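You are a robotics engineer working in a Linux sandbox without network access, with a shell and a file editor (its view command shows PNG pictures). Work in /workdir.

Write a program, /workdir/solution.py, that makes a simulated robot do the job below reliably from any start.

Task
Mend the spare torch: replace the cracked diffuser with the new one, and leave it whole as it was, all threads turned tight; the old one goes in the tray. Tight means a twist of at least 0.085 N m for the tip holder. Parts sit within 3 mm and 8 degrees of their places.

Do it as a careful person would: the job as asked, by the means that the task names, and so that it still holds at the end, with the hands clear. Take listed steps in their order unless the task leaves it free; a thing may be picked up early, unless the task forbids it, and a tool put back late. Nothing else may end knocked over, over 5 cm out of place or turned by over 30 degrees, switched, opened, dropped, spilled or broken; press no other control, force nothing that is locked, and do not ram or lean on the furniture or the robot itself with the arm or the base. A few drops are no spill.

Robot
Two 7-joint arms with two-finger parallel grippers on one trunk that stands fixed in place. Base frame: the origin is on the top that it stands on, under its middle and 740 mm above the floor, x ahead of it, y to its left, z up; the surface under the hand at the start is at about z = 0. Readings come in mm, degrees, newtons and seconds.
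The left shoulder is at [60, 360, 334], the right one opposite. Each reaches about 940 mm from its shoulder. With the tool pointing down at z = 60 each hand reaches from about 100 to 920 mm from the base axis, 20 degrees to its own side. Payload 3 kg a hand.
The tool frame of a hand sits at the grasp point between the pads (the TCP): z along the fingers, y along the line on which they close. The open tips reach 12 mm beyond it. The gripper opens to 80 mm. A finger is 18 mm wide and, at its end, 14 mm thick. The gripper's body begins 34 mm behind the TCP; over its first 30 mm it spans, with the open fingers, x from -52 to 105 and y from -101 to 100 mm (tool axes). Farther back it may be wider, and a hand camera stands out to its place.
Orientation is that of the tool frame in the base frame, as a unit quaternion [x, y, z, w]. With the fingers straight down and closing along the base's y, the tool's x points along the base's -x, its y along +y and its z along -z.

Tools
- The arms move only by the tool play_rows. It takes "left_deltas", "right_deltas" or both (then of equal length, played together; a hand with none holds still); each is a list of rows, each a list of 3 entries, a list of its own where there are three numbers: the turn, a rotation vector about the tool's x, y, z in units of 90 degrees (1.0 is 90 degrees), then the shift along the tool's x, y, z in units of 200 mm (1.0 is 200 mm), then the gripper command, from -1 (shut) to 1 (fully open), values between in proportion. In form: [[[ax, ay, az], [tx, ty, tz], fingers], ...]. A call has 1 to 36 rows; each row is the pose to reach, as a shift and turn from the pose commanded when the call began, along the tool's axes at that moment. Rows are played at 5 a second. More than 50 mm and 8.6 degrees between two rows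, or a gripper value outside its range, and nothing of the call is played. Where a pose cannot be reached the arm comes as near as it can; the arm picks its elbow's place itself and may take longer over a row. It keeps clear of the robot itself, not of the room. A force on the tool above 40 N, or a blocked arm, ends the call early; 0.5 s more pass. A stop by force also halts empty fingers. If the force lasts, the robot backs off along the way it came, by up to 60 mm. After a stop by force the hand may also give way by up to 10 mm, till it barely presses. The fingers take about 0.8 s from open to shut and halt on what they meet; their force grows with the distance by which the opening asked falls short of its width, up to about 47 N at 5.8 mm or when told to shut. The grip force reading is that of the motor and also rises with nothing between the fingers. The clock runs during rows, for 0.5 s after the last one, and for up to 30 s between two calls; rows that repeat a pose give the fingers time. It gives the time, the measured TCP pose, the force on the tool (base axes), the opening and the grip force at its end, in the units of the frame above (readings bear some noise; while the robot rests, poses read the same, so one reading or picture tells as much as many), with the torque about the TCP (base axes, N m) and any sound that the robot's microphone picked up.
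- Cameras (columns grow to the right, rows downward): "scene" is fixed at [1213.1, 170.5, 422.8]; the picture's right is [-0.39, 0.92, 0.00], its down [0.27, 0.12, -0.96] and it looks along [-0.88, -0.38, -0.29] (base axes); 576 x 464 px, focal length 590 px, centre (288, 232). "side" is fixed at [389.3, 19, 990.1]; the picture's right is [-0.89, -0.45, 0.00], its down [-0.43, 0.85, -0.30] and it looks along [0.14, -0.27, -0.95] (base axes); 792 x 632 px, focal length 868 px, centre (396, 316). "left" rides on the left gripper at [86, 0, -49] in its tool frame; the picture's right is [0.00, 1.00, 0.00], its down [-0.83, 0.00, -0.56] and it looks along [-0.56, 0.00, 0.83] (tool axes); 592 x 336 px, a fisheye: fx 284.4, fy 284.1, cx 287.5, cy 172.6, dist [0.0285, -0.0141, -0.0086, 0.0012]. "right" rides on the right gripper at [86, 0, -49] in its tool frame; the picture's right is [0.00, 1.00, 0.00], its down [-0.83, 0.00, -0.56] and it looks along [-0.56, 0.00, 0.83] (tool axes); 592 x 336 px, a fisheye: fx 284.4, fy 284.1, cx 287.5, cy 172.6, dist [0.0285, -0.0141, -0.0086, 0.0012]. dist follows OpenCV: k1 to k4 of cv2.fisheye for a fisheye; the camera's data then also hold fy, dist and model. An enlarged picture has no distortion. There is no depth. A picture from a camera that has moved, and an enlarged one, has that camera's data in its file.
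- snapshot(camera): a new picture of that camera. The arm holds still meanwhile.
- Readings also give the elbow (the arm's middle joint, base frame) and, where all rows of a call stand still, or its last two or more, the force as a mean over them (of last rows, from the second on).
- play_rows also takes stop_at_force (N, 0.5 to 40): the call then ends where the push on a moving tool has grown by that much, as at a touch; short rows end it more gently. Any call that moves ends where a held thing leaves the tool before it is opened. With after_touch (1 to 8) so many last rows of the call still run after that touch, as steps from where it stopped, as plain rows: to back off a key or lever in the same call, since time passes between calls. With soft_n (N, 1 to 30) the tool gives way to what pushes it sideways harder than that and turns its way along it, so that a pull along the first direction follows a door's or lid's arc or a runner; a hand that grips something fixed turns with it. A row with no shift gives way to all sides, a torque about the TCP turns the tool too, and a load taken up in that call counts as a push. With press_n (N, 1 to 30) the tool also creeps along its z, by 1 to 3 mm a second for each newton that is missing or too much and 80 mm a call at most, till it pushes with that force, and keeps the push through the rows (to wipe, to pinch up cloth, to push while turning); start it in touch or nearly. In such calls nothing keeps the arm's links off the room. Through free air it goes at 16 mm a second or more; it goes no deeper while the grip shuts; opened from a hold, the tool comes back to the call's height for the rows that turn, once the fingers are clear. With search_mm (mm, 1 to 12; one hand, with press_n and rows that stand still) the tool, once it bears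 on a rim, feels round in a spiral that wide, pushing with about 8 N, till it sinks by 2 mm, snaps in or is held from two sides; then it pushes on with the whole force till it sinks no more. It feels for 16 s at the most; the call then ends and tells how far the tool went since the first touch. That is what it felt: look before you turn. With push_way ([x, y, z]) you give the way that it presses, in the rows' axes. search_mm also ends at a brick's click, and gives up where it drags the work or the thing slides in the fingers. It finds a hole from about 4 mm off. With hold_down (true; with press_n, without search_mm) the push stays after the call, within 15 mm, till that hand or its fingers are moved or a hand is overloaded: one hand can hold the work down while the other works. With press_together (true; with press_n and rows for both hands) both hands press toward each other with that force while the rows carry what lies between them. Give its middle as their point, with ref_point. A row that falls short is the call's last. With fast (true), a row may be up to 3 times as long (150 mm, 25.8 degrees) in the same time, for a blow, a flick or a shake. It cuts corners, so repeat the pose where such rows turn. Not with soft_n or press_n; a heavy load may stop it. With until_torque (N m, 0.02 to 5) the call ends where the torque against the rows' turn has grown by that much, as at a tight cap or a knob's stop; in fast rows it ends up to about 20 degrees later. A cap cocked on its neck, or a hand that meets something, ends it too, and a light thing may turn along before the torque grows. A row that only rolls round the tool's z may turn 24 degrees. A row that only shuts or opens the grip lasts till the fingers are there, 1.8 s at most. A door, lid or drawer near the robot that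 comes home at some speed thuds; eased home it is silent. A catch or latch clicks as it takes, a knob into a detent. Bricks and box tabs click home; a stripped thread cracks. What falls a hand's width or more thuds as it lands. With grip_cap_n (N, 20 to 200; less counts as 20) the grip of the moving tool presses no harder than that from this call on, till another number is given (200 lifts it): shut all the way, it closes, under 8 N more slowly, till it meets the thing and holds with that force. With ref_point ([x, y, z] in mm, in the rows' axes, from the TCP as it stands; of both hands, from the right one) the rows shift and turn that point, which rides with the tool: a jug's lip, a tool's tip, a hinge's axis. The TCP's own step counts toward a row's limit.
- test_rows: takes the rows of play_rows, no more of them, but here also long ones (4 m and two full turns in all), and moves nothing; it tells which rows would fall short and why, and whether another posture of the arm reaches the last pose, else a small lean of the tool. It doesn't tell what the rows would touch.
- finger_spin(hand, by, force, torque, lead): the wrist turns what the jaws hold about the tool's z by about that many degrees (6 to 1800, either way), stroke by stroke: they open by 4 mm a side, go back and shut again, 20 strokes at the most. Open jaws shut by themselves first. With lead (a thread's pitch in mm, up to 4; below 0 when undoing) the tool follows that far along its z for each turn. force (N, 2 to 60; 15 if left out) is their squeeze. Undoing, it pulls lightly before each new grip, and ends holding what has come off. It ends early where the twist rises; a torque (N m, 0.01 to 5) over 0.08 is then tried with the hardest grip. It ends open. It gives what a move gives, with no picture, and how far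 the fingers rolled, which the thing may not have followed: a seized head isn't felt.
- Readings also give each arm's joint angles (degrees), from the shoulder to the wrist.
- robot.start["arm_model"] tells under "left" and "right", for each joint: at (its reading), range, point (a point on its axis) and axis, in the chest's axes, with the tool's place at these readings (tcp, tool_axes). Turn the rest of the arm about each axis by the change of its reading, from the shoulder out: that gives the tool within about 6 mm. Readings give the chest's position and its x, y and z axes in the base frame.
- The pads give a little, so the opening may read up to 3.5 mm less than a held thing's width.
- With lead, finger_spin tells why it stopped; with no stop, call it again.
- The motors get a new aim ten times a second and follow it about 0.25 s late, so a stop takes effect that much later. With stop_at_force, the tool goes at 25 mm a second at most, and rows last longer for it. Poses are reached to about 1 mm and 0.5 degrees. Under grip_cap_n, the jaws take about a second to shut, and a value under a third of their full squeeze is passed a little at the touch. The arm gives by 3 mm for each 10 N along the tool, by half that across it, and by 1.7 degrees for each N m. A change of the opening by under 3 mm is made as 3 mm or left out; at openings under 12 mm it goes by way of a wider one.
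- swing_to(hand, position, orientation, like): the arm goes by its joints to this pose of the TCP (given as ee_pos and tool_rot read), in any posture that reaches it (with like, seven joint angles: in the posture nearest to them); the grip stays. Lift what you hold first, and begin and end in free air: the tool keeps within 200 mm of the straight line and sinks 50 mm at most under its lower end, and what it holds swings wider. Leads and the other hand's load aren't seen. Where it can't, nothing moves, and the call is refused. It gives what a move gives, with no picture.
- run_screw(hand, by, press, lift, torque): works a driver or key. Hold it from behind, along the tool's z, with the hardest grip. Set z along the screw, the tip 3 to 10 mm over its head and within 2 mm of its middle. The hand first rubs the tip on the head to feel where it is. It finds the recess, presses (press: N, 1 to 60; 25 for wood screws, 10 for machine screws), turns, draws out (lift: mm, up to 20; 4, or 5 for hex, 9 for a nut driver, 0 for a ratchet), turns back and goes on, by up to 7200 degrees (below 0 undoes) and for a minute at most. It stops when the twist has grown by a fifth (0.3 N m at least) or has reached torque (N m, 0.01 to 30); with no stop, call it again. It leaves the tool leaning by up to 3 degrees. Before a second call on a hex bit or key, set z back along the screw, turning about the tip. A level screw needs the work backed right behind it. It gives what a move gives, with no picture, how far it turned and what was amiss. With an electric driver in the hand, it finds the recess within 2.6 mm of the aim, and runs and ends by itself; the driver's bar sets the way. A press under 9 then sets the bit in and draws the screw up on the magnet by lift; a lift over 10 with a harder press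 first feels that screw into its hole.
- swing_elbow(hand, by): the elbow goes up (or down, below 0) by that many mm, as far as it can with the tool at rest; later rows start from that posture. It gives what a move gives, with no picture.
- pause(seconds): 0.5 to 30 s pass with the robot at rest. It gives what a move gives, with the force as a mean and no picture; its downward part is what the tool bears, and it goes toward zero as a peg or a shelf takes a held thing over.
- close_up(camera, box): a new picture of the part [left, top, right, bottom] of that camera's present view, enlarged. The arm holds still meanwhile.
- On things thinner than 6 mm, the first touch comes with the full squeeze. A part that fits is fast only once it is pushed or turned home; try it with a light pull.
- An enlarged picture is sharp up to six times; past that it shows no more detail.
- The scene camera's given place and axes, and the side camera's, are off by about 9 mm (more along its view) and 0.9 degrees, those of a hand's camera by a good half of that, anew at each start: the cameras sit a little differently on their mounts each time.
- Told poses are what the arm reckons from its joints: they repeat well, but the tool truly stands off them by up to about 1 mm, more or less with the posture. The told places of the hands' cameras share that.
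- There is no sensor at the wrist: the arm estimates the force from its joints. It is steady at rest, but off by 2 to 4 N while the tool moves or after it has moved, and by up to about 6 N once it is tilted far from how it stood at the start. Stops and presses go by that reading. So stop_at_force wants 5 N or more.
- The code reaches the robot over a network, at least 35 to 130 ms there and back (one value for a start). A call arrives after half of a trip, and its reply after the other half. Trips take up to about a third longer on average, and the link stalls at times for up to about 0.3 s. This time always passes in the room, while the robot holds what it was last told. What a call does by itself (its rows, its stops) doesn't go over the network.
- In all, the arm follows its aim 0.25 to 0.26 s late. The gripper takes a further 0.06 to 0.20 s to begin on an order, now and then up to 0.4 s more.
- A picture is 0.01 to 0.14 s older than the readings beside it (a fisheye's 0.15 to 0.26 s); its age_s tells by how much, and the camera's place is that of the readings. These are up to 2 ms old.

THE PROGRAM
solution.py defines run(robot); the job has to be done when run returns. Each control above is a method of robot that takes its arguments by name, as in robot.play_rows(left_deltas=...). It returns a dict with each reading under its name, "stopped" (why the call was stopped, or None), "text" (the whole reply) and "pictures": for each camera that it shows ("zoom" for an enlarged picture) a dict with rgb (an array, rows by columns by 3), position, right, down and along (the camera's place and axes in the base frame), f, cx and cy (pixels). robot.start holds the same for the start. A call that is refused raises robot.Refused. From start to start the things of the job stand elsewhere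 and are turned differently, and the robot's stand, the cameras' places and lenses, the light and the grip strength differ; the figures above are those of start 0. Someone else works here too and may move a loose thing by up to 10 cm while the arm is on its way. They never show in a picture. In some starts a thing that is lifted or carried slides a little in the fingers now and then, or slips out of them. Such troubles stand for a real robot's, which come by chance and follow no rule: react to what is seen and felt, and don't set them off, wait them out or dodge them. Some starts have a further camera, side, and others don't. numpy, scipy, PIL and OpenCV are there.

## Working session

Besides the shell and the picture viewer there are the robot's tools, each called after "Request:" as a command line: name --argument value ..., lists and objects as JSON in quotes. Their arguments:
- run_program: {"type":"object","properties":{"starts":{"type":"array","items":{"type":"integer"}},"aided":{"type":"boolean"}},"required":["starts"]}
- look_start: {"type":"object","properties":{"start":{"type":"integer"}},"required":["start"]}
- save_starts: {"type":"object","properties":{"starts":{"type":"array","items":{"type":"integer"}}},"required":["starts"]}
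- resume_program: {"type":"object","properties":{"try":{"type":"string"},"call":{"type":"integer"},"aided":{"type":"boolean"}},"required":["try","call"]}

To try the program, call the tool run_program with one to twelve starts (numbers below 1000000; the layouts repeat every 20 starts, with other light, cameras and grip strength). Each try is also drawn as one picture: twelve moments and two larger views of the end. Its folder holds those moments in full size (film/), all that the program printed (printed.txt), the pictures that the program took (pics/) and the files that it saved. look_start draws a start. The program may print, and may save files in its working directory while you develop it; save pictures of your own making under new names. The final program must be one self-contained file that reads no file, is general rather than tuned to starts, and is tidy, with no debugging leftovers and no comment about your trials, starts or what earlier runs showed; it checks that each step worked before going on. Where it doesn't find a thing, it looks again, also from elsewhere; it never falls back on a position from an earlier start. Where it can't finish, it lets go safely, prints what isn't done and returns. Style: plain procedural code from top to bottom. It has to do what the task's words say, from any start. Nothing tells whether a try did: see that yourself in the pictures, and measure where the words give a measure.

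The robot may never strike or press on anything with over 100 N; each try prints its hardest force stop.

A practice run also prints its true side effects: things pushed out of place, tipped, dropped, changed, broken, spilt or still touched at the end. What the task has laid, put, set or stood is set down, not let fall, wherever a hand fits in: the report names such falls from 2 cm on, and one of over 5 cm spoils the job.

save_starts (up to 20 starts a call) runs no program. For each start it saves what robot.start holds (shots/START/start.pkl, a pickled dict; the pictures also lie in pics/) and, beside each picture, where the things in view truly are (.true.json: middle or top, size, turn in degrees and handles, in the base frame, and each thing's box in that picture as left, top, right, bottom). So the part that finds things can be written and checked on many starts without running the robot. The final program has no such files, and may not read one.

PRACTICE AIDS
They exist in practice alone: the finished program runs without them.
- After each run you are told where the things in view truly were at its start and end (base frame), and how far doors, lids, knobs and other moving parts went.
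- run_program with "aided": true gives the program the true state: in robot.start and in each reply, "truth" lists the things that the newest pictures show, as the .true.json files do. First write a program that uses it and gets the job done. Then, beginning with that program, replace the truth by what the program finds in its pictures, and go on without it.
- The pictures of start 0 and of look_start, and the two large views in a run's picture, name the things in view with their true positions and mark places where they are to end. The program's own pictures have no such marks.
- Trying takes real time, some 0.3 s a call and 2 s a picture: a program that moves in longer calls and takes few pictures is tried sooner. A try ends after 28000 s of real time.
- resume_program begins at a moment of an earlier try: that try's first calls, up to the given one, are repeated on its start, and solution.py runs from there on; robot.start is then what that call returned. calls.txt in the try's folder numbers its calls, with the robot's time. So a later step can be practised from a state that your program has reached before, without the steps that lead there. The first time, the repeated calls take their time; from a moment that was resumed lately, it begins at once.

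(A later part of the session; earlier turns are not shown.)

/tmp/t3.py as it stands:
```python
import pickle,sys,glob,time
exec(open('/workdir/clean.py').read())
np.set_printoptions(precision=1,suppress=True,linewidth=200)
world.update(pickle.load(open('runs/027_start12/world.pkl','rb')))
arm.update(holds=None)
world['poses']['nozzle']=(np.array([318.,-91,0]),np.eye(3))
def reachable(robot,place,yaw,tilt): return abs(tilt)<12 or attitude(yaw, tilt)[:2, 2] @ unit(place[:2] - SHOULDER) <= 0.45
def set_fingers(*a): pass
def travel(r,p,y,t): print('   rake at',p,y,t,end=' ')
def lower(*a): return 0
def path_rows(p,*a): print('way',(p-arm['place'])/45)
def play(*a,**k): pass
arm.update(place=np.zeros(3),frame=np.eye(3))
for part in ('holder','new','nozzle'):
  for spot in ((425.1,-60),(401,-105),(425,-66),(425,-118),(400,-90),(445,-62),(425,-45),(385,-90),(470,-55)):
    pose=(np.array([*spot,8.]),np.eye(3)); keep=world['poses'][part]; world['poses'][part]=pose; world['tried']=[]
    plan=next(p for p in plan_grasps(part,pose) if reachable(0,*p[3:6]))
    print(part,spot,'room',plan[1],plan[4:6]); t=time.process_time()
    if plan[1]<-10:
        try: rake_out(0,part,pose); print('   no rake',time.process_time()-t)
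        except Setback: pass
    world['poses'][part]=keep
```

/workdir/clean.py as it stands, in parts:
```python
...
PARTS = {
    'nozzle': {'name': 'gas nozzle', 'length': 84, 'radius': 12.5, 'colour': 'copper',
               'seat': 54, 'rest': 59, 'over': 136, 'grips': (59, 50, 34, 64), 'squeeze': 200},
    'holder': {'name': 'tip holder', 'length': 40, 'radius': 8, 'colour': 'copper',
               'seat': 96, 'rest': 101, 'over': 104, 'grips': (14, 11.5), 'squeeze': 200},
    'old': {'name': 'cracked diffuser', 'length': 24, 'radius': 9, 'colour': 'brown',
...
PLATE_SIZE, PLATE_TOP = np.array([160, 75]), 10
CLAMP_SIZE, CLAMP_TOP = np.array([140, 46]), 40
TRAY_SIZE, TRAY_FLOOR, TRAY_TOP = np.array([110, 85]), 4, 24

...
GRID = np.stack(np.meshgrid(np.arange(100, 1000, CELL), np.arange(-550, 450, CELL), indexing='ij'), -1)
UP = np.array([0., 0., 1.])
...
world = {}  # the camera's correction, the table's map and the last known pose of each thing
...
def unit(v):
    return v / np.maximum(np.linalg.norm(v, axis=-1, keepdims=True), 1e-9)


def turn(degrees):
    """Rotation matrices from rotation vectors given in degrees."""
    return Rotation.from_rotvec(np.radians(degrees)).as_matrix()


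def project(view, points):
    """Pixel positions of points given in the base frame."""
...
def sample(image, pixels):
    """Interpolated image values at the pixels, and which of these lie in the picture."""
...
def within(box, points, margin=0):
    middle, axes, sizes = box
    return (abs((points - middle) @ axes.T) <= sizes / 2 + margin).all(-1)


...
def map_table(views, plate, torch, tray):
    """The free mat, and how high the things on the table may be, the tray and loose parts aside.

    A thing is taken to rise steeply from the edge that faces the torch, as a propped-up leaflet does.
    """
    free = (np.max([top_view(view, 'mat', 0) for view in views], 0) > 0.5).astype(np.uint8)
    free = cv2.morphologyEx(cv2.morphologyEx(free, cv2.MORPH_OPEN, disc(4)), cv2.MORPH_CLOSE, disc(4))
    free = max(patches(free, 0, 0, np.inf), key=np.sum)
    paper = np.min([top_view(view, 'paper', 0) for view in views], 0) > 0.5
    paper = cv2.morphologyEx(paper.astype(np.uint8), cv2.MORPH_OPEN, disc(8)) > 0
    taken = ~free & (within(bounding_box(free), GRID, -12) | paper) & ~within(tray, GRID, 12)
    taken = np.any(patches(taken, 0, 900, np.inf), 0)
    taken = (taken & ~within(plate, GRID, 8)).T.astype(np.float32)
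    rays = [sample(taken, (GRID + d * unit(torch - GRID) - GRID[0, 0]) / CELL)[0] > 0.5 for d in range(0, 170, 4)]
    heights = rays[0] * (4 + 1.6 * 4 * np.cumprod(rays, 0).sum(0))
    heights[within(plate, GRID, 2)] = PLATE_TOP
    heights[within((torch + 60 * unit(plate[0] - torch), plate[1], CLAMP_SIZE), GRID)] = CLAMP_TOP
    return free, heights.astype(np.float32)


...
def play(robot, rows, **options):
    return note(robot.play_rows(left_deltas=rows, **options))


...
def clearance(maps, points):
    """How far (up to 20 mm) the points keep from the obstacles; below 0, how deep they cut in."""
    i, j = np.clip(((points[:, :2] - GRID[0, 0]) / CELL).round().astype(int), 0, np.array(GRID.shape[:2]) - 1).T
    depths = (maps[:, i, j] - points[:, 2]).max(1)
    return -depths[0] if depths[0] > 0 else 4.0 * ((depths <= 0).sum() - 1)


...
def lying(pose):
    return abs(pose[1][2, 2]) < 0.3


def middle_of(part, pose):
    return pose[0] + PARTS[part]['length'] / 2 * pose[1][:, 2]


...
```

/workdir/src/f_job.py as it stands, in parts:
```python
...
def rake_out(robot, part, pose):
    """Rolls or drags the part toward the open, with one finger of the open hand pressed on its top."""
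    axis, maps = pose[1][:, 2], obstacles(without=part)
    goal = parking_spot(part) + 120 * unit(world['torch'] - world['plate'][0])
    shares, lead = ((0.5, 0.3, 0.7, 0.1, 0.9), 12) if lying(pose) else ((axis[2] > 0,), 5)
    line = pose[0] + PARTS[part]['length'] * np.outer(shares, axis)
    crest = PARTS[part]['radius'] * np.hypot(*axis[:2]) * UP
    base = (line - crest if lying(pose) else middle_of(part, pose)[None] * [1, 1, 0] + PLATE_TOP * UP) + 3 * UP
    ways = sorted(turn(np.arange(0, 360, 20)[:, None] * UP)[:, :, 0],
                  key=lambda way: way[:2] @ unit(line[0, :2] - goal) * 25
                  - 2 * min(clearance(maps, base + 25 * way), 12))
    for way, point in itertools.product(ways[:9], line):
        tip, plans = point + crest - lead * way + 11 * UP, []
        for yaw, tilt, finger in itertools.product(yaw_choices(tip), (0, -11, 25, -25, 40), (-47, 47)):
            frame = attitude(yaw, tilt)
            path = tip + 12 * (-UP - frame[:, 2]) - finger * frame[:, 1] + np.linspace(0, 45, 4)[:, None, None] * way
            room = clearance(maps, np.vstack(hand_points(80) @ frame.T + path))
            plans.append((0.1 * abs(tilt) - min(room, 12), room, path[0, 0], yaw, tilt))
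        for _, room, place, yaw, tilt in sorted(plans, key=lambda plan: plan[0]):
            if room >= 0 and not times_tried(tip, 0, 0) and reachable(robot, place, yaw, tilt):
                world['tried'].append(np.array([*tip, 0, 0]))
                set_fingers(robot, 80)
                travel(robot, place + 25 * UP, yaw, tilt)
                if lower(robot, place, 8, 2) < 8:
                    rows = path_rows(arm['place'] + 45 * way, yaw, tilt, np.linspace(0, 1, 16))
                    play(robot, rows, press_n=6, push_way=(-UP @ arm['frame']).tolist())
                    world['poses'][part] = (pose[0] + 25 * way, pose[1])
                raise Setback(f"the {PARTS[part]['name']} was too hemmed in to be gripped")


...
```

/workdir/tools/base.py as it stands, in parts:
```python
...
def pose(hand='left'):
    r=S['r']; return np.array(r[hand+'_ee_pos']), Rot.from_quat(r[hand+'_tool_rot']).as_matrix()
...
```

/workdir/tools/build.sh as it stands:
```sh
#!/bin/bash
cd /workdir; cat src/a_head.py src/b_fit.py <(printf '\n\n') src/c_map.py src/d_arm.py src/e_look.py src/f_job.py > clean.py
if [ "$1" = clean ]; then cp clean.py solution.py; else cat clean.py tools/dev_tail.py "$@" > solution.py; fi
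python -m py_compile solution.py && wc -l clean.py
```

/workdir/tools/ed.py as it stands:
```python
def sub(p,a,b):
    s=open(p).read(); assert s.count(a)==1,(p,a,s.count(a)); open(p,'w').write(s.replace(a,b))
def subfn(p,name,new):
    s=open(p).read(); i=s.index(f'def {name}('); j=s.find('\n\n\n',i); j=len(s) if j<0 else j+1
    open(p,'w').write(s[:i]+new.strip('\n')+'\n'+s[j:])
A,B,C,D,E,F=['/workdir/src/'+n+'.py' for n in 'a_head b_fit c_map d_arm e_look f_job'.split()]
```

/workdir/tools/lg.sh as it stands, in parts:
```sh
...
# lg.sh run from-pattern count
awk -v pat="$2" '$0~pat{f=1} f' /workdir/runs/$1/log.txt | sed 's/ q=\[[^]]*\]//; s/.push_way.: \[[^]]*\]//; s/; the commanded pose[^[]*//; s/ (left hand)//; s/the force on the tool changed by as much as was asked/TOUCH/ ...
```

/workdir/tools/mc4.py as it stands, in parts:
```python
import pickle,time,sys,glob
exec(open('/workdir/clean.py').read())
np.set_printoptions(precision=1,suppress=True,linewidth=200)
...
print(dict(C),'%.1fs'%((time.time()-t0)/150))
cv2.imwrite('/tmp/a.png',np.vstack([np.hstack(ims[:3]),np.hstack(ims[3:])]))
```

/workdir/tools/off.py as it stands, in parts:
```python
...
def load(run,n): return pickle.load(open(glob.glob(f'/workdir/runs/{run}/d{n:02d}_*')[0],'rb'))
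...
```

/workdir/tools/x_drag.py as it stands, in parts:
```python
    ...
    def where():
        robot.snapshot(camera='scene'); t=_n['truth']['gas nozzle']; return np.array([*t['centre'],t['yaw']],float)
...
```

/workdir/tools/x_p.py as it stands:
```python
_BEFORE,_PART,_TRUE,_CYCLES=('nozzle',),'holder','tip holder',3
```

```bash
cd /workdir; grep -n -B6 -A3 "passed its limit" runs/028_start12/log.txt | sed 's/ q=\[[^]]*\]//; s/; the commanded pose[^[]*//; s/ (left hand)//; s/the force on the tool changed by as much as was asked/TOUCH/; s/play_rows //; s/ Tz=[^ ]*//' | cut -c1-200 | head -60
```

```text
576-   fit249 holder (18, 18, 0, 0, 0, 30) -> [413.12 -72.52  10.  ] ax [0. 0.] spin 15.1 match 0.85 (0.7s)
577-< locate holder [413.12 -72.52  10.  ] [0. 0. 1.]
578-> pick_up ['holder'] t=1884.8 call=489
579-  #490 t=1890.5 p=[412.7, -72.4, 165.0] yaw=-60.0 z=[0.06 0.1 ] F=[0.2, -0.2, 0.5] o=33.9 g=0.0   
580-  #491 t=1892.3 p=[413.3, -72.5, 77.6] yaw=-60.0 z=[0.06 0.1 ] F=[-0.1, 0.1, 0.6] o=33.9 g=0.0   
581-   fit250 holder (6, 6, 0, 0, 0, 0) -> [412.22 -72.41  10.  ] ax [0. 0.] spin 14.8 match 0.82 (0.3s)
582:  #494 t=1895.5 p=[413.1, -71.8, 62.7] yaw=-60.0 z=[ 0.38 -0.48] F=[0.8, 0.7, 1.4] o=33.9 g=0.1 {'stop_at_force': 7} stopped in row 6: the force on the tool passed its limit at 40 N (the readings 
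583-  #495 t=1896.5 p=[413.2, -71.7, 68.8] yaw=-60.0 z=[-0.13  0.47] F=[1.5, 0.1, 0.8] o=33.9 g=0.1   
584-  #496 t=1898.0 p=[413.1, -71.7, 64.1] yaw=-60.0 z=[-0.18  0.37] F=[-0.6, 1.0, 1.0] o=33.9 g=0.1 {'stop_at_force': 8} stopped in row 4: TOUCH
585-> recover [] t=1898.0 call=496
--
713-   fit322 holder (18, 18, 0, 0, 0, 30) -> [412.83 -72.45  10.  ] ax [0. 0.] spin 15.5 match 0.85 (0.8s)
714-< locate holder [412.83 -72.45  10.  ] [0. 0. 1.]
715-> pick_up ['holder'] t=2258.8 call=609
716-  #610 t=2265.4 p=[413.2, -72.2, 164.7] yaw=-44.6 z=[ 0.17 -0.19] F=[0.4, -0.4, 0.5] o=33.9 g=0.1   
717-  #611 t=2270.6 p=[412.5, -72.8, 78.3] yaw=-44.6 z=[-0.08  0.41] F=[1.0, 0.8, 1.1] o=33.9 g=0.0 {'stop_at_force': 8}  
718-   fit323 holder (6, 6, 0, 0, 0, 0) -> [411.64 -72.54  10.  ] ax [0. 0.] spin 14.8 match 0.85 (0.4s)
719:  #614 t=2273.8 p=[412.6, -72.3, 65.6] yaw=-44.6 z=[-0.02  0.26] F=[0.1, 0.1, 0.1] o=33.9 g=0.0 {'stop_at_force': 7} stopped in row 5: the force on the tool passed its limit at 40 N (the readings 
720-  #615 t=2274.8 p=[412.4, -72.3, 70.5] yaw=-44.6 z=[ 0.17 -0.19] F=[0.9, -0.9, 0.5] o=33.9 g=0.1   
721:  #616 t=2276.7 p=[412.4, -72.0, 62.7] yaw=-44.6 z=[ 0.27 -0.24] F=[0.7, 0.1, 0.4] o=33.9 g=0.1 {'stop_at_force': 8} stopped in row 7: the force on the tool passed its limit at 40 N (the readings 
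722-> recover [] t=2276.7 call=616
723-  #618 t=2279.2 p=[412.3, -72.0, 63.0] yaw=-44.6 z=[ 0.21 -0.09] F=[0.5, -0.3, 0.7] o=33.9 g=0.0   
724-  #619 t=2281.0 p=[412.0, -71.6, 99.2] yaw=-44.6 z=[ 0.21 -0.09] F=[0.1, -0.6, 1.0] o=33.9 g=0.1   
--
1257-  #1079 t=3796.2 p=[413.1, -73.1, 78.2] yaw=-45.2 z=[-0.04 -0.11] F=[0.9, 0.1, 0.8] o=33.9 g=0.0 {'stop_at_force': 8}  
1258-   fit611 holder (6, 6, 0, 0, 0, 0) -> [411.56 -72.73  10.  ] ax [0. 0.] spin 14.8 match 0.82 (0.4s)
1259-  #1082 t=3801.8 p=[412.7, -72.8, 128.3] yaw=-45.2 z=[-0.04 -0.11] F=[0.6, 0.0, 1.4] o=33.9 g=0.0   
1260-  #1083 t=3803.2 p=[411.8, -73.2, 128.0] yaw=-30.2 z=[ 0.11 -0.03] F=[0.2, -0.3, 0.2] o=33.9 g=0.0   
1261-  #1084 t=3806.6 p=[411.4, -73.1, 78.1] yaw=-30.2 z=[ 0.11 -0.03] F=[1.4, 0.2, 0.5] o=33.9 g=0.0 {'stop_at_force': 8}  
1262-   fit612 holder (6, 6, 0, 0, 0, 0) -> [411.55 -73.25  10.  ] ax [0. 0.] spin 14.7 match 0.84 (0.5s)
1263:  #1087 t=3809.9 p=[411.3, -72.7, 66.2] yaw=-30.3 z=[ 0.38 -0.34] F=[0.5, 0.8, 0.8] o=33.9 g=0.0 {'stop_at_force': 7} stopped in row 5: the force on the tool passed its limit at 40 N (the reading
1264-  #1088 t=3810.9 p=[411.3, -72.5, 72.4] yaw=-30.3 z=[0.06 0.22] F=[1.2, 0.4, 1.1] o=33.9 g=0.1   
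1265-  #1089 t=3812.4 p=[411.4, -72.6, 67.7] yaw=-30.1 z=[-0.28 -0.16] F=[0.7, -0.8, 2.0] o=33.9 g=0.1 {'stop_at_force': 8} stopped in row 5: TOUCH
1266-> recover [] t=3812.4 call=1089
```

```bash
cd /workdir; cat > /tmp/t4.py <<'EOF'
import pickle,sys,glob,time
exec(open('/workdir/clean.py').read())
world.update(pickle.load(open('runs/028_start12/world.pkl','rb')))
print(world['plate'],world['torch'])
ims=[]
for f in sorted(glob.glob('runs/028_start12/f*wide.pkl'))[2:6]:
    v=pickle.load(open(f,'rb'))
    xs,ys=np.meshgrid(np.arange(-50,150,.4),np.arange(60,-60,-.4))
    P=np.dstack([xs+world['torch'][0],ys+world['torch'][1],0*xs+34])
    im=sample(v['rgb'],project(v,P))[0].copy()
    for x in range(-40,150,20): cv2.line(im,(int((x+50)/.4),0),(int((x+50)/.4),12),(255,255,0),1); cv2.putText(im,str(x),(int((x+50)/.4)-8,24),0,0.35,(255,255,0))
    for y in range(-40,60,10): cv2.line(im,(0,int((60-y)/.4)),(12,int((60-y)/.4)),(255,255,0),1); cv2.putText(im,str(y),(14,int((60-y)/.4)+4),0,0.35,(255,255,0))
    ims.append(im)
cv2.imwrite('/tmp/a.png',np.vstack([np.hstack(ims[:2]),np.hstack(ims[2:])])[...,::-1])
EOF
python /tmp/t4.py
```

```text
(array([480., -88.]), array([[-1.00000000e+00,  2.22044605e-16],
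       [ 2.22044605e-16,  1.00000000e+00]]), array([164.,  76.])) [424.86713396 -90.08721574]
```

View /tmp/a.png

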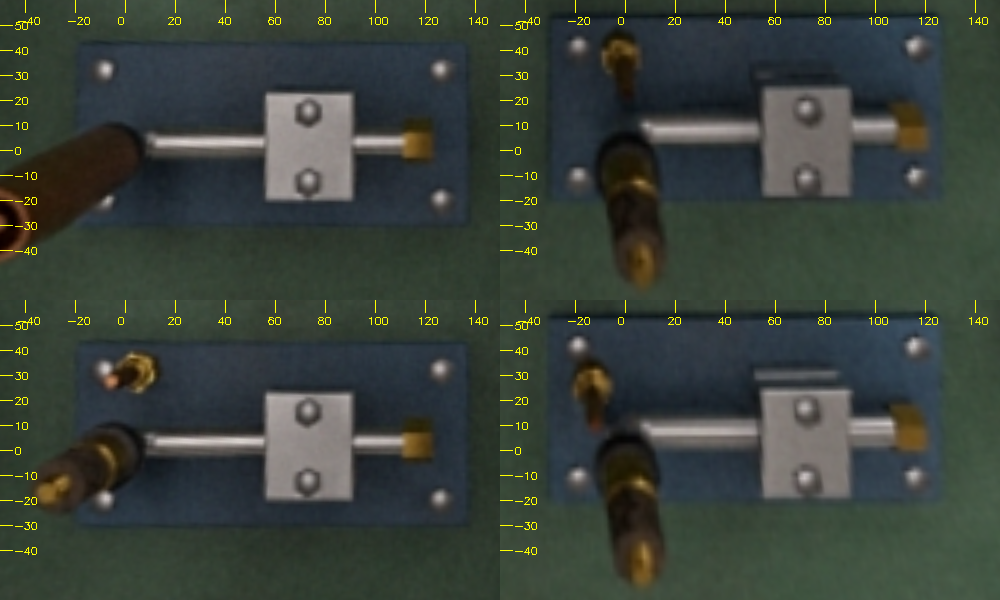

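```bash
cd /workdir; python - <<'EOF'
exec(open('tools/ed.py').read())
sub(A,"CLAMP_SIZE, CLAMP_TOP = np.array([140, 46]), 40\n","NECK_AND_CLAMP = ((60, np.array([130, 18]), 30), (73, np.array([44, 50]), 38))  # way from the torch, size, top\n")
sub(C,"""    heights[within((torch + 60 * unit(plate[0] - torch), plate[1], CLAMP_SIZE), GRID)] = CLAMP_TOP
""","""    along = plate[1][0] * np.sign(plate[1][0] @ (plate[0] - torch))
    for distance, size, top in NECK_AND_CLAMP:
        heights[within((torch + distance * along, plate[1], size), GRID)] = top
""")
sub(F,"""    shares, lead = ((0.5, 0.3, 0.7, 0.1, 0.9), 12) if lying(pose) else ((axis[2] > 0,), 5)
    line = pose[0] + PARTS[part]['length'] * np.outer(shares, axis)
    crest = PARTS[part]['radius'] * np.hypot(*axis[:2]) * UP
    base = (line - crest if lying(pose) else middle_of(part, pose)[None] * [1, 1, 0] + PLATE_TOP * UP) + 3 * UP
    ways = sorted(turn(np.arange(0, 360, 20)[:, None] * UP)[:, :, 0],
                  key=lambda way: way[:2] @ unit(line[0, :2] - goal) * 25
                  - 2 * min(clearance(maps, base + 25 * way), 12))
    for way, point in itertools.product(ways[:9], line):
        tip, plans = point + crest - lead * way + 11 * UP, []
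""","""    line = pose[0] + PARTS[part]['length'] * np.outer((0.5, 0.3, 0.7, 0.1, 0.9), axis)
    crest = PARTS[part]['radius'] * np.hypot(*axis[:2]) * UP
    tops, lead = line + crest, 12
    if not lying(pose):
        top = pose[0] + PARTS[part]['length'] * axis * (axis[2] > 0) + crest
        tops, lead = top + np.outer((0, 7), [*unit(top[:2] - world['torch']), 0]), 4
    ways = sorted(turn(np.arange(0, 360, 20)[:, None] * UP)[:, :, 0],
                  key=lambda way: way[:2] @ unit(line[0, :2] - goal) * 25
                  - 2 * min(clearance(maps, line - crest + 3 * UP + 25 * way), 12))
    for way, top in itertools.product(ways[:9], tops):
        tip, plans = top - lead * way + 11 * UP, []
""")
EOF
tools/build.sh tools/x_cycle.py tools/x_p.py
python - <<'EOF'
s=open('/tmp/t3.py').read()
s=s.replace("arm.update(holds=None)","arm.update(holds=None); h=world['heights']; h[h==40]=np.where(within(world['plate'],GRID,2),10,0)[h==40]\nfor d,sz,top in NECK_AND_CLAMP: h[within((world['torch']+[d,0],world['plate'][1],sz),GRID)]=top")
s=s.replace("((425.1,-60),","((413,-73),(425,-70),(440,-73),(405,-90),(425.1,-60),").replace("('holder','new','nozzle')","('holder','new')")
open('/tmp/t3.py','w').write(s)
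EOF
python /tmp/t3.py
```

```text
1197 clean.py
holder (413, -73) room -46.4 (np.float64(-60.0), 0)
   rake at [456.1 -52.8  82.9] -75 -25 way [-0.8  0.6  0. ]
holder (425, -70) room -46.4 (np.float64(-90.0), 0)
   rake at [475.1 -60.5  82.9] -90 -25 way [-0.8  0.6  0. ]
holder (440, -73) room -46.4 (np.float64(-120.0), 0)
   rake at [413.4 -38.8  82.9] -135 -25 way [-0.8  0.6  0. ]
holder (405, -90) room -46.4 (np.float64(-180.0), 0)
   rake at [ 445.4 -109.6   81.2] -105 40 way [-1.  0.  0.]
holder (425.1, -60) room -7.600365045265036 (np.float64(75.0), 20)
holder (401, -105) room -7.600365045265036 (np.float64(-165.0), 20)
holder (425, -66) room -12.614911512821145 (np.float64(75.0), 40)
   rake at [475.1 -63.5  82.9] -90 -25 way [-0.8  0.6  0. ]
holder (425, -118) room -7.600365045265036 (np.float64(-90.0), 20)
holder (400, -90) room -46.4 (np.float64(-180.0), 0)
   rake at [ 421.1 -136.7   82.9] -150 25 way [-0.5  0.9  0. ]
holder (445, -62) room -15.507455756410573 (np.float64(60.0), 40)
   rake at [431.2 -20.   81.2] 30 40 way [-0.8  0.6  0. ]
holder (425, -45) room -0.9551362713290757 (np.float64(-90.0), -30)
holder (385, -90) room -47.9 (np.float64(-180.0), 0)
   rake at [384.7 -46.5  83.8] 0 -11 way [-0.5  0.9  0. ]
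holder (470, -55) room 0.0 (np.float64(-75.0), -30)
new (413, -73) room -72.9 (np.float64(-60.0), 0)
   rake at [456.1 -52.8  66.9] -75 -25 way [-0.8  0.6  0. ]
new (425, -70) room -38.547737736447104 (np.float64(90.0), 20)
   rake at [381.1 -60.5  66.9] -90 -25 way [-0.8  0.6  0. ]
new (440, -73) room -35.46955644651608 (np.float64(45.0), 20)
   rake at [413.4 -38.8  66.9] -135 -25 way [-0.8  0.6  0. ]
new (405, -90) room -45.043444667477786 (np.float64(-180.0), 40)
   rake at [393.6 -46.9  66.9] -180 25 way [-0.2  1.   0. ]
new (425.1, -60) room -32.39137515658507 (np.float64(75.0), 20)
   rake at [380.1 -58.4  66.9] -90 -25 way [-0.5  0.9  0. ]
new (401, -105) room -35.46955644651608 (np.float64(-120.0), 20)
   rake at [ 351.8 -117.8   65.2] -90 40 way [-0.9  0.3  0. ]
new (425, -66) room -35.46955644651608 (np.float64(75.0), 20)
   rake at [381.1 -63.5  66.9] -90 -25 way [-0.8  0.6  0. ]
new (425, -118) room -35.46955644651608 (np.float64(-90.0), 20)
   rake at [ 381.8 -134.1   65.2] -90 40 way [-0.9  0.3  0. ]
new (400, -90) room -35.46955644651608 (np.float64(-165.0), 20)
   rake at [395.6 -46.9  66.9] -180 25 way [-0.2  1.   0. ]
new (445, -62) room -20.176311449430898 (np.float64(90.0), 20)
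   rake at [409.9 -36.7  66.9] -120 -25 way [-0.8  0.6  0. ]
new (425, -45) room 0.0 (np.float64(-90.0), -30)
new (385, -90) room -41.900000000000006 (np.float64(-150.0), 0)
   rake at [367.8 -48.1  68. ] -165 0 way [-0.5  0.9  0. ]
new (470, -55) room 0.0 (np.float64(-75.0), -30)
```

```bash
cd /workdir; echo "_BEFORE,_PART,_TRUE,_CYCLES=('nozzle','holder','old'),'new','diffuser',4" > tools/x_p.py; tools/build.sh tools/x_cycle.py tools/x_p.py
```

```text
1197 clean.py
```

Request:
run_program --starts '[2,7,12,15,18]' --aided true

```text
start 2: the program ran to its end; ended at 618 s after 298 calls; force stops 0; side effects: none; picture: runs/029_start2/film.png
truly, at the start (base frame, mm): diffuser middle [374.0, -25.0, 12.0], turned -115.0 degrees; tip holder middle [425.0, -90.0, 116.0], turned -180.0 degrees; gas nozzle middle [425.0, -90.0, 96.0], turned -180.0 degrees; scrap tray top [655.0, -40.0, 4.0], turned -180.0 degrees; leaflet middle [421.0, -370.0, 133.0], turned -175.0 degrees; ladybird middle [799.0, 7.0, 10.0], turned -100.0 degrees; tray middle [655.0, -40.0, 12.0], turned -180.0 degrees; wax tin middle [800.0, -180.0, 10.0], turned -180.0 degrees; napkin ring middle [890.0, 12.0, 10.0], turned -180.0 degrees; mouse middle [802.0, -89.0, 11.0], turned -95.0 degrees
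truly, at the end (base frame, mm): diffuser middle [425.0, -90.0, 84.0], turned -44.0 degrees; tip holder middle [442.0, 24.0, 20.0], turned 180.0 degrees; gas nozzle middle [381.0, -202.0, 42.0], turned -164.0 degrees; cracked diffuser middle [655.0, -40.0, 16.0], turned -180.0 degrees; scrap tray top [655.0, -40.0, 4.0], turned -180.0 degrees; leaflet middle [421.0, -370.0, 133.0], turned -175.0 degrees; tray middle [655.0, -40.0, 12.0], turned -180.0 degrees
cycle 0: off at [374. -25.  12.] axis [0. 0. 1.]
Setback: the new diffuser slipped out of the fingers.
cycle 0: on, 78 s, truth [426.0, -90.0, 84.0]
Setback: the new diffuser slipped out of the fingers.
cycle 1: off at [301. -77.  12.] axis [0. 0. 1.]
cycle 1: on, 80 s, truth [425.0, -90.0, 84.0]
Setback: the new diffuser slipped out of the fingers.
cycle 2: off at [317. -79.  12.] axis [0. 0. 1.]
cycle 2: on, 75 s, truth [426.0, -90.0, 84.0]
Setback: the new diffuser slipped out of the fingers.
cycle 3: off at [302. -78.  12.] axis [0. 0. 1.]
cycle 3: on, 77 s, truth [425.0, -90.0, 84.0]

start 7: the program crashed; ended at 2342 s after 770 calls; force stops 1, the hardest at 45 N; side effects: none; picture: runs/029_start7/film.png
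truly, at the start (base frame, mm): diffuser middle [365.0, -138.0, 12.0], turned 124.0 degrees; tip holder middle [425.0, -90.0, 116.0], turned -180.0 degrees; gas nozzle middle [425.0, -90.0, 96.0], turned -180.0 degrees; scrap tray top [655.0, -40.0, 4.0], turned -180.0 degrees; leaflet middle [579.0, -413.0, 133.0], turned 180.0 degrees; tray middle [655.0, -40.0, 12.0], turned -180.0 degrees; wax tin middle [800.0, -180.0, 10.0], turned -180.0 degrees
truly, at the end (base frame, mm): diffuser middle [481.0, -272.0, 9.0], turned -69.0 degrees; tip holder middle [316.0, -70.0, 20.0], turned -151.0 degrees; gas nozzle middle [425.0, 27.0, 42.0], turned -177.0 degrees; cracked diffuser middle [654.0, -40.0, 16.0], turned -180.0 degrees; scrap tray top [655.0, -40.0, 4.0], turned -180.0 degrees; leaflet middle [579.0, -413.0, 133.0], turned 180.0 degrees
cycle 0: off at [ 365. -137.   12.] axis [0. 0. 1.]
Setback: the new diffuser slipped out of the fingers.
cycle 0: on, 88 s, truth [425.0, -89.0, 84.0]
Setback: the new diffuser slipped out of the fingers.
cycle 1: off at [ 422. -111.   20.] axis [0. 0. 1.]
Setback: the new diffuser is no longer where it was.
Setback: the new diffuser is no longer where it was.
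Setback: the new diffuser was too hemmed in to be gripped.
Setback: the fingers did not close on the new diffuser.
Setback: the arm cannot reach there.
Setback: the arm cannot reach there.
Setback: the arm cannot reach there.
Setback: the arm cannot reach there.
Setback: the arm cannot reach there.
Setback: the arm cannot reach there.
Setback: the arm cannot reach there.
Setback: the arm cannot reach there.
Setback: the arm cannot reach there.
Setback: the arm cannot reach there.
Traceback (most recent call last):
  File "solution.py", line 1250, in run
    try: _run(_Proxy(robot))
         ~~~~^^^^^^^^^^^^^^^
  File "solution.py", line 1276, in _run
    put_on(robot,_PART); world['tried'].clear()
    ~~~~~~^^^^^^^^^^^^^
  File "solution.py", line 1226, in g
    r=f(*a,**k)
  File "solution.py", line 1135, in put_on
    pose, misses = locate(robot, part), 0
                   ~~~~~~^^^^^^^^^^^^^
  File "solution.py", line 1226, in g
    r=f(*a,**k)
  File "solution.py", line 755, in locate
    for sighting in sightings_of(robot, part):
                    ~~~~~~~~~~~~^^^^^^^^^^^^^
  File "solution.py", line 737, in sightings_of
    yield look_on_torch(robot, part) if by_torch else look_on_table(robot, part, near)
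                                                      ~~~~~~~~~~~~~^^^^^^^^^^^^^^^^^^^
  File "solution.py", line 697, in look_on_table
    travel(robot, np.array([*spot, 165]), yaw)
    ~~~~~~^^^^^^^^^^^^^^^^^^^^^^^^^^^^^^^^^^^^
  File "solution.py", line 530, in travel
    if height > start[2] + 3:
       ^^^^^^
UnboundLocalError: cannot access local variable 'height' where it is not associated with a value

start 12: the program ran to its end; ended at 1335 s after 464 calls; force stops 0; side effects: none; picture: runs/029_start12/film.png
truly, at the start (base frame, mm): diffuser middle [465.0, -208.0, 12.0], turned -171.0 degrees; tip holder middle [425.0, -90.0, 116.0], turned -180.0 degrees; gas nozzle middle [425.0, -90.0, 96.0], turned -180.0 degrees; scrap tray top [655.0, -40.0, 4.0], turned -180.0 degrees; leaflet middle [513.0, -363.0, 133.0], turned -177.0 degrees
truly, at the end (base frame, mm): diffuser middle [485.0, 99.0, 9.0], turned -106.0 degrees; tip holder middle [424.0, 26.0, 20.0], turned -180.0 degrees; gas nozzle middle [318.0, -90.0, 42.0], turned 135.0 degrees; cracked diffuser middle [654.0, -39.0, 16.0], turned -180.0 degrees; scrap tray top [655.0, -40.0, 4.0], turned -180.0 degrees; leaflet middle [513.0, -363.0, 133.0], turned -177.0 degrees; tray middle [655.0, -40.0, 12.0], turned -180.0 degrees
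cycle 0: off at [ 465. -208.   12.] axis [0. 0. 1.]
Setback: the new diffuser slipped out of the fingers.
cycle 0: on, 77 s, truth [425.0, -90.0, 84.0]
Setback: the new diffuser slipped out of the fingers.
cycle 1: off at [446. -56.  22.] axis [0. 0. 1.]
Setback: the new diffuser was too hemmed in to be gripped.
cycle 1: on, 146 s, truth [425.0, -90.0, 84.0]
Setback: the new diffuser slipped out of the fingers.
cycle 2: off at [443. -64.  20.] axis [0. 0. 1.]
Setback: the new diffuser was too hemmed in to be gripped.
FAILED the new diffuser was not found

start 15: the program ran to its end; ended at 1523 s after 598 calls; force stops 0; side effects: none; picture: runs/029_start15/film.png
truly, at the start (base frame, mm): diffuser middle [340.0, -126.0, 12.0], turned 117.0 degrees; tip holder middle [425.0, -140.0, 116.0], turned -180.0 degrees; gas nozzle middle [425.0, -140.0, 96.0], turned -180.0 degrees; scrap tray top [655.0, -90.0, 4.0], turned -180.0 degrees; leaflet middle [521.0, -346.0, 133.0], turned -178.0 degrees
truly, at the end (base frame, mm): diffuser middle [366.0, -129.0, 9.0], turned 27.0 degrees; tip holder middle [302.0, -49.0, 20.0], turned 180.0 degrees; gas nozzle middle [446.0, -26.0, 42.0], turned 180.0 degrees; cracked diffuser middle [655.0, -89.0, 16.0], turned -180.0 degrees; scrap tray top [655.0, -90.0, 4.0], turned 180.0 degrees; leaflet middle [521.0, -346.0, 133.0], turned -178.0 degrees; tray middle [655.0, -90.0, 12.0], turned 180.0 degrees
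cycle 0: off at [ 340. -126.   12.] axis [0. 0. 1.]
Setback: the new diffuser slipped out of the fingers.
cycle 0: on, 79 s, truth [425.0, -140.0, 84.0]
Setback: the new diffuser slipped out of the fingers.
cycle 1: off at [ 378. -134.    8.] axis [-0.41  0.91 -0.  ]
Setback: the new diffuser was too hemmed in to be gripped.
Setback: the fingers did not close on the new diffuser.
Setback: the fingers did not close on the new diffuser.
Setback: the fingers did not close on the new diffuser.
Setback: the fingers did not close on the new diffuser.
Setback: the fingers did not close on the new diffuser.
Setback: the fingers did not close on the new diffuser.
Setback: the fingers did not close on the new diffuser.
Setback: the fingers did not close on the new diffuser.
Setback: the fingers did not close on the new diffuser.
Setback: the fingers did not close on the new diffuser.
Setback: the fingers did not close on the new diffuser.
Setback: the fingers did not close on the new diffuser.
Setback: the fingers did not close on the new diffuser.
Setback: the fingers did not close on the new diffuser.
Setback: the fingers did not close on the new diffuser.
Setback: the fingers did not close on the new diffuser.
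Setback: the fingers did not close on the new diffuser.
Setback: the fingers did not close on the new diffuser.
Setback: the fingers did not close on the new diffuser.
Setback: the fingers did not close on the new diffuser.
Setback: the fingers did not close on the new diffuser.
Setback: the fingers did not close on the new diffuser.
Setback: the fingers did not close on the new diffuser.
FAILED the new diffuser could not be put on

start 18: the program ran to its end; ended at 1146 s after 496 calls; force stops 0; side effects: none; picture: runs/029_start18/film.png
truly, at the start (base frame, mm): diffuser middle [585.0, -30.0, 12.0], turned 171.0 degrees; tip holder middle [425.0, -190.0, 116.0], turned -180.0 degrees; gas nozzle middle [425.0, -190.0, 96.0], turned -180.0 degrees; scrap tray top [655.0, -140.0, 4.0], turned -180.0 degrees; leaflet middle [444.0, -506.0, 133.0], turned -176.0 degrees; tray middle [655.0, -140.0, 12.0], turned -180.0 degrees; ladybird middle [799.0, -93.0, 10.0], turned -100.0 degrees; mouse middle [802.0, -189.0, 11.0], turned -95.0 degrees
truly, at the end (base frame, mm): diffuser middle [425.0, -190.0, 84.0], turned 119.0 degrees; tip holder middle [424.0, -74.0, 20.0], turned 179.0 degrees; gas nozzle middle [317.0, -191.0, 42.0], turned 135.0 degrees; cracked diffuser middle [655.0, -139.0, 16.0], turned 180.0 degrees; scrap tray top [655.0, -140.0, 4.0], turned -180.0 degrees; tray middle [655.0, -140.0, 12.0], turned -180.0 degrees; leaflet middle [444.0, -506.0, 133.0], turned -176.0 degrees
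cycle 0: off at [584. -30.  12.] axis [0. 0. 1.]
Setback: the new diffuser slipped out of the fingers.
cycle 0: on, 76 s, truth [426.0, -190.0, 84.0]
Setback: the new diffuser slipped out of the fingers.
cycle 1: off at [ 424. -261.   12.] axis [0. 0. 1.]
cycle 1: on, 82 s, truth [425.0, -189.0, 84.0]
Setback: the new diffuser slipped out of the fingers.
cycle 2: off at [ 422. -307.   12.] axis [0. 0. 1.]
cycle 2: on, 77 s, truth [425.0, -190.0, 84.0]
Setback: the new diffuser slipped out of the fingers.
cycle 3: off at [ 424. -241.   12.] axis [0. 0. 1.]
Setback: the new diffuser was too hemmed in to be gripped.
Setback: the fingers did not close on the new diffuser.
Setback: the fingers did not close on the new diffuser.
Setback: the arm cannot reach there.
Setback: the fingers did not close on the new diffuser.
Setback: the new diffuser was too hemmed in to be gripped.
Setback: the new diffuser did not go onto the torch.
Setback: the new diffuser did not go onto the torch.
cycle 3: on, 545 s, truth [425.0, -190.0, 84.0]
```

```bash
cd /workdir; awk '/PRACTICE DROP/{n++} n>=2' runs/029_start15/log.txt | sed 's/ q=\[[^]]*\]//; s/; the commanded pose[^[]*//; s/ (left hand)//; s/the force on the tool changed by as much as was asked/TOUCH/; s/play_rows //; s/ Tz=[^ ]*//' | awk '/> put_on/{f=1} f' | cut -c1-200 | head -75
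```

```text
> put_on ['new'] t=419.4 call=187
> locate ['new'] t=419.4 call=187
  #188 t=439.0 p=[378.0, -134.0, 165.1] yaw=-90.0 z=[-0.24  0.41] F=[-1.1, -2.8, 0.2] o=36.0 g=0.1   
   fit054 new (18, 18, 0, 0, 0, 0) -> [ 373.99 -128.65    0.  ] ax [0. 0.] spin 0.0 match 0.29 (1.3s)
  #191 t=445.4 p=[377.9, -134.0, 165.1] yaw=0.2 z=[0.11 0.  ] F=[-1.0, -2.1, -0.9] o=36.0 g=0.1   
   fit055 new (4.5, 3, 6, 8, 8, 0) -> [ 372.98 -122.66    8.89] ax [ 23.31 -52.34] spin 44.3 match 0.67 (1.7s)
   fit056 new (4.5, 3, 6, 8, 8, 0) -> [ 382.74 -144.58    9.16] ax [-23.31  52.34] spin 44.3 match 0.67 (1.5s)
   fit057 new (4.5, 3, 6, 8, 8, 0) -> [ 382.76 -144.59    9.13] ax [-23.36  52.32] spin 58.9 match 0.68 (1.4s)
   fit058 new (4.5, 3, 6, 8, 8, 0) -> [ 372.97 -122.68    8.91] ax [ 23.36 -52.32] spin 58.9 match 0.68 (1.7s)
   fit059 new (9, 9, 12, 0, 0, 0) -> [ 375.47 -131.98   -8.22] ax [0. 0.] spin 0.0 match 0.27 (1.5s)
< locate new [ 382.76 -144.59    9.13] [-0.41  0.91 -0.01]
> pick_up ['new'] t=445.4 call=193
  test every row is in reach
  test every row is in reach
  #196 t=463.2 p=[378.2, -134.1, 165.1] yaw=0.1 z=[0.11 0.  ] F=[-1.0, -2.2, -0.9] o=80.0 g=0.1   
  #197 t=466.0 p=[361.3, -167.3, 165.5] yaw=-29.9 z=[ 21.15 -12.25] F=[-1.0, 0.9, -0.6] o=80.0 g=0.0   
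  #198 t=468.0 p=[360.2, -167.8, 52.9] yaw=-29.9 z=[ 21.05 -12.22] F=[-2.4, -1.1, 0.5] o=80.0 g=0.1   
  #199 t=471.3 p=[361.3, -168.1, 32.0] yaw=-29.9 z=[ 20.7 -11.9] F=[-1.2, -1.4, 1.9] o=80.0 g=0.1 {'stop_at_force': 7} stopped in row 14: TOUCH
  #200 t=472.3 p=[361.1, -167.6, 37.9] yaw=-29.9 z=[ 21.08 -12.12] F=[-1.9, -0.9, -1.4] o=80.0 g=0.0   
  #201 t=474.2 p=[361.1, -167.8, 32.0] yaw=-29.8 z=[ 21.13 -11.99] F=[-0.5, -1.2, 0.4] o=80.0 g=0.0 {'stop_at_force': 8} stopped in row 7: TOUCH
  #202 t=477.9 p=[318.2, -182.6, 27.2] yaw=-30.3 z=[ 20.88 -12.38] F=[0.1, -1.3, 0.9] o=80.0 g=0.1 {'press_n': 6, 'push_way': [0.4239349593495935, -0.0016910569105691026, 0.9056910569105691]}  
> recover [] t=477.9 call=202
  #204 t=480.4 p=[318.2, -182.6, 27.3] yaw=-30.3 z=[ 20.88 -12.38] F=[0.3, -1.2, 1.4] o=80.0 g=0.0   
  #205 t=482.2 p=[318.1, -182.8, 63.1] yaw=-30.3 z=[ 20.88 -12.38] F=[-1.2, -2.5, -1.8] o=80.0 g=0.1   
> locate ['new'] t=482.2 call=205
  #206 t=484.4 p=[318.2, -183.0, 165.3] yaw=-30.4 z=[ 20.79 -12.26] F=[-1.3, -1.0, -1.8] o=36.2 g=0.1   
  #207 t=487.7 p=[354.5, -142.0, 164.5] yaw=-89.8 z=[-0.16 -0.  ] F=[-1.1, -1.3, -0.3] o=36.2 g=0.1   
   fit060 new (18, 18, 0, 0, 0, 0) -> [ 354.26 -131.18    0.  ] ax [0. 0.] spin 0.0 match 0.29 (0.8s)
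  #210 t=493.5 p=[354.7, -142.3, 164.9] yaw=-0.3 z=[-0.11  0.11] F=[-0.3, -1.2, 0.2] o=36.2 g=0.0   
   fit061 new (4.5, 3, 6, 8, 8, 0) -> [ 355.03 -129.48    8.7 ] ax [ 21.34 -53.18] spin 45.2 match 0.77 (1.4s)
   fit062 new (4.5, 3, 6, 8, 8, 0) -> [ 363.97 -151.76    8.76] ax [-21.34  53.18] spin 45.2 match 0.77 (1.3s)
   fit063 new (4.5, 3, 6, 8, 8, 0) -> [ 355.03 -129.48    8.7 ] ax [ 21.37 -53.16] spin 41.2 match 0.77 (1.2s)
   fit064 new (4.5, 3, 6, 8, 8, 0) -> [ 363.98 -151.75    8.76] ax [-21.37  53.16] spin 41.2 match 0.77 (1.4s)
   fit065 new (9, 9, 12, 0, 0, 0) -> [ 363.21 -135.66   -7.39] ax [0. 0.] spin 0.0 match 0.28 (1.5s)
< locate new [ 355.03 -129.48    8.7 ] [ 0.37 -0.93  0.  ]
> pick_up ['new'] t=493.5 call=212
  test every row is in reach
  #214 t=510.0 p=[358.5, -139.8, 164.5] yaw=-20.0 z=[18.63 -6.72] F=[0.1, -1.6, 0.2] o=74.2 g=0.1   
  #215 t=511.9 p=[359.7, -139.5, 62.1] yaw=-20.0 z=[18.63 -6.72] F=[-1.6, -0.7, 1.7] o=74.2 g=0.0   
   fit066 new (0, 0, 0, 0, 0, 0) -> [ 355.04 -129.61    8.59] ax [ 21.37 -53.17] spin 23.6 match 0.72 (0.2s)
  #218 t=516.5 p=[359.3, -139.7, 16.2] yaw=-20.0 z=[18.63 -6.72] F=[-0.1, -1.8, 0.3] o=74.2 g=0.0 {'stop_at_force': 7}  
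  #219 t=519.0 p=[359.3, -139.9, 16.2] yaw=-20.0 z=[18.23 -6.54] F=[0.0, -1.0, 0.7] o=28.4 g=27.9 {'grip_cap_n': 30}  
> recover [] t=519.0 call=219
  #221 t=521.8 p=[359.3, -139.9, 16.2] yaw=-20.0 z=[18.23 -6.54] F=[0.1, -1.1, 0.6] o=38.4 g=0.0   
  #222 t=523.5 p=[358.8, -139.8, 52.3] yaw=-20.0 z=[18.23 -6.54] F=[-1.0, -0.8, -1.4] o=38.4 g=0.0   
> locate ['new'] t=523.5 call=222
  #223 t=525.8 p=[358.7, -138.5, 164.4] yaw=-20.0 z=[18.39 -6.79] F=[0.4, -0.7, -1.4] o=35.6 g=0.1   
  #224 t=529.3 p=[359.7, -141.3, 165.3] yaw=-89.8 z=[ 0.08 -0.08] F=[-0.7, -0.5, -1.1] o=35.6 g=0.0   
   fit067 new (18, 18, 0, 0, 0, 0) -> [ 359.3  -141.23    0.  ] ax [0. 0.] spin 0.0 match 0.32 (0.9s)
  #227 t=535.1 p=[359.3, -140.4, 165.2] yaw=-0.3 z=[-0.11  0.23] F=[-0.1, -3.2, 0.4] o=35.6 g=0.1   
   fit068 new (4.5, 3, 6, 8, 8, 0) -> [ 356.42 -129.18    8.08] ax [ 21.56 -53.09] spin 3.2 match 0.76 (1.9s)
   fit069 new (4.5, 3, 6, 8, 8, 0) -> [ 365.45 -151.41    8.13] ax [-21.56  53.09] spin 3.2 match 0.76 (1.8s)
   fit070 new (4.5, 3, 6, 8, 8, 0) -> [ 356.41 -129.19    8.05] ax [ 21.61 -53.07] spin 35.9 match 0.76 (1.4s)
   fit071 new (4.5, 3, 6, 8, 8, 0) -> [ 365.46 -151.42    8.11] ax [-21.61  53.07] spin 35.9 match 0.76 (1.5s)
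   fit072 new (9, 9, 12, 0, 0, 0) -> [ 358.82 -138.11   -9.54] ax [0. 0.] spin 0.0 match 0.29 (1.5s)
< locate new [ 356.42 -129.18    8.08] [ 0.38 -0.93  0.  ]
> pick_up ['new'] t=535.1 call=229
  test every row is in reach
  #231 t=555.2 p=[360.4, -139.8, 165.6] yaw=-19.8 z=[18.52 -6.78] F=[-2.2, -1.4, -1.3] o=73.6 g=0.1   
  #232 t=557.1 p=[361.2, -138.9, 61.2] yaw=-19.8 z=[18.52 -6.78] F=[-0.9, -1.5, 0.4] o=73.6 g=0.1   
   fit073 new (0, 0, 0, 0, 0, 0) -> [ 356.66 -129.04    8.44] ax [ 21.44 -53.14] spin 57.0 match 0.69 (0.2s)
  #235 t=561.7 p=[360.3, -139.0, 15.2] yaw=-19.9 z=[18.51 -6.79] F=[-1.2, -3.0, 1.9] o=73.6 g=0.0 {'stop_at_force': 7}  
  #236 t=564.5 p=[360.6, -139.5, 16.0] yaw=-19.8 z=[18.36 -6.43] F=[-1.2, -2.1, 2.4] o=28.6 g=24.7 {'grip_cap_n': 30}  
> recover [] t=564.5 call=236
  #238 t=567.2 p=[360.3, -139.3, 15.0] yaw=-19.8 z=[18.36 -6.43] F=[-0.8, -2.1, -0.3] o=38.6 g=0.1   
  #239 t=569.0 p=[360.1, -139.3, 51.6] yaw=-19.8 z=[18.36 -6.43] F=[0.0, -0.6, -2.0] o=38.6 g=0.0   
> locate ['new'] t=569.0 call=239
  #240 t=571.2 p=[360.2, -138.7, 165.1] yaw=-19.8 z=[18.36 -6.43] F=[-1.3, -0.6, -2.4] o=35.6 g=0.0   
  #241 t=574.7 p=[361.0, -141.1, 164.7] yaw=-90.2 z=[ 0.32 -0.16] F=[-0.5, -1.3, -0.9] o=35.6 g=0.1   
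   fit074 new (18, 18, 0, 0, 0, 0) -> [ 361.53 -139.      0.  ] ax [0. 0.] spin 0.0 match 0.29 (0.7s)
  #244 t=580.4 p=[360.7, -139.6, 165.3] yaw=0.1 z=[-0.11 -0.11] F=[-1.4, -0.2, -0.1] o=35.6 g=0.1   
   fit075 new (4.5, 3, 6, 8, 8, 0) -> [ 356.52 -128.45    8.49] ax [ 22.01 -52.91] spin 43.4 match 0.78 (1.4s)
   fit076 new (4.5, 3, 6, 8, 8, 0) -> [ 365.74 -150.61    8.57] ax [-22.01  52.91] spin 43.4 match 0.78 (1.6s)
   fit077 new (4.5, 3, 6, 8, 8, 0) -> [ 356.52 -128.45    8.49] ax [ 22.04 -52.89] spin 37.6 match 0.79 (1.9s)
   fit078 new (4.5, 3, 6, 8, 8, 0) -> [ 365.75 -150.61    8.58] ax [-22.04  52.89] spin 37.6 match 0.79 (2.0s)
```

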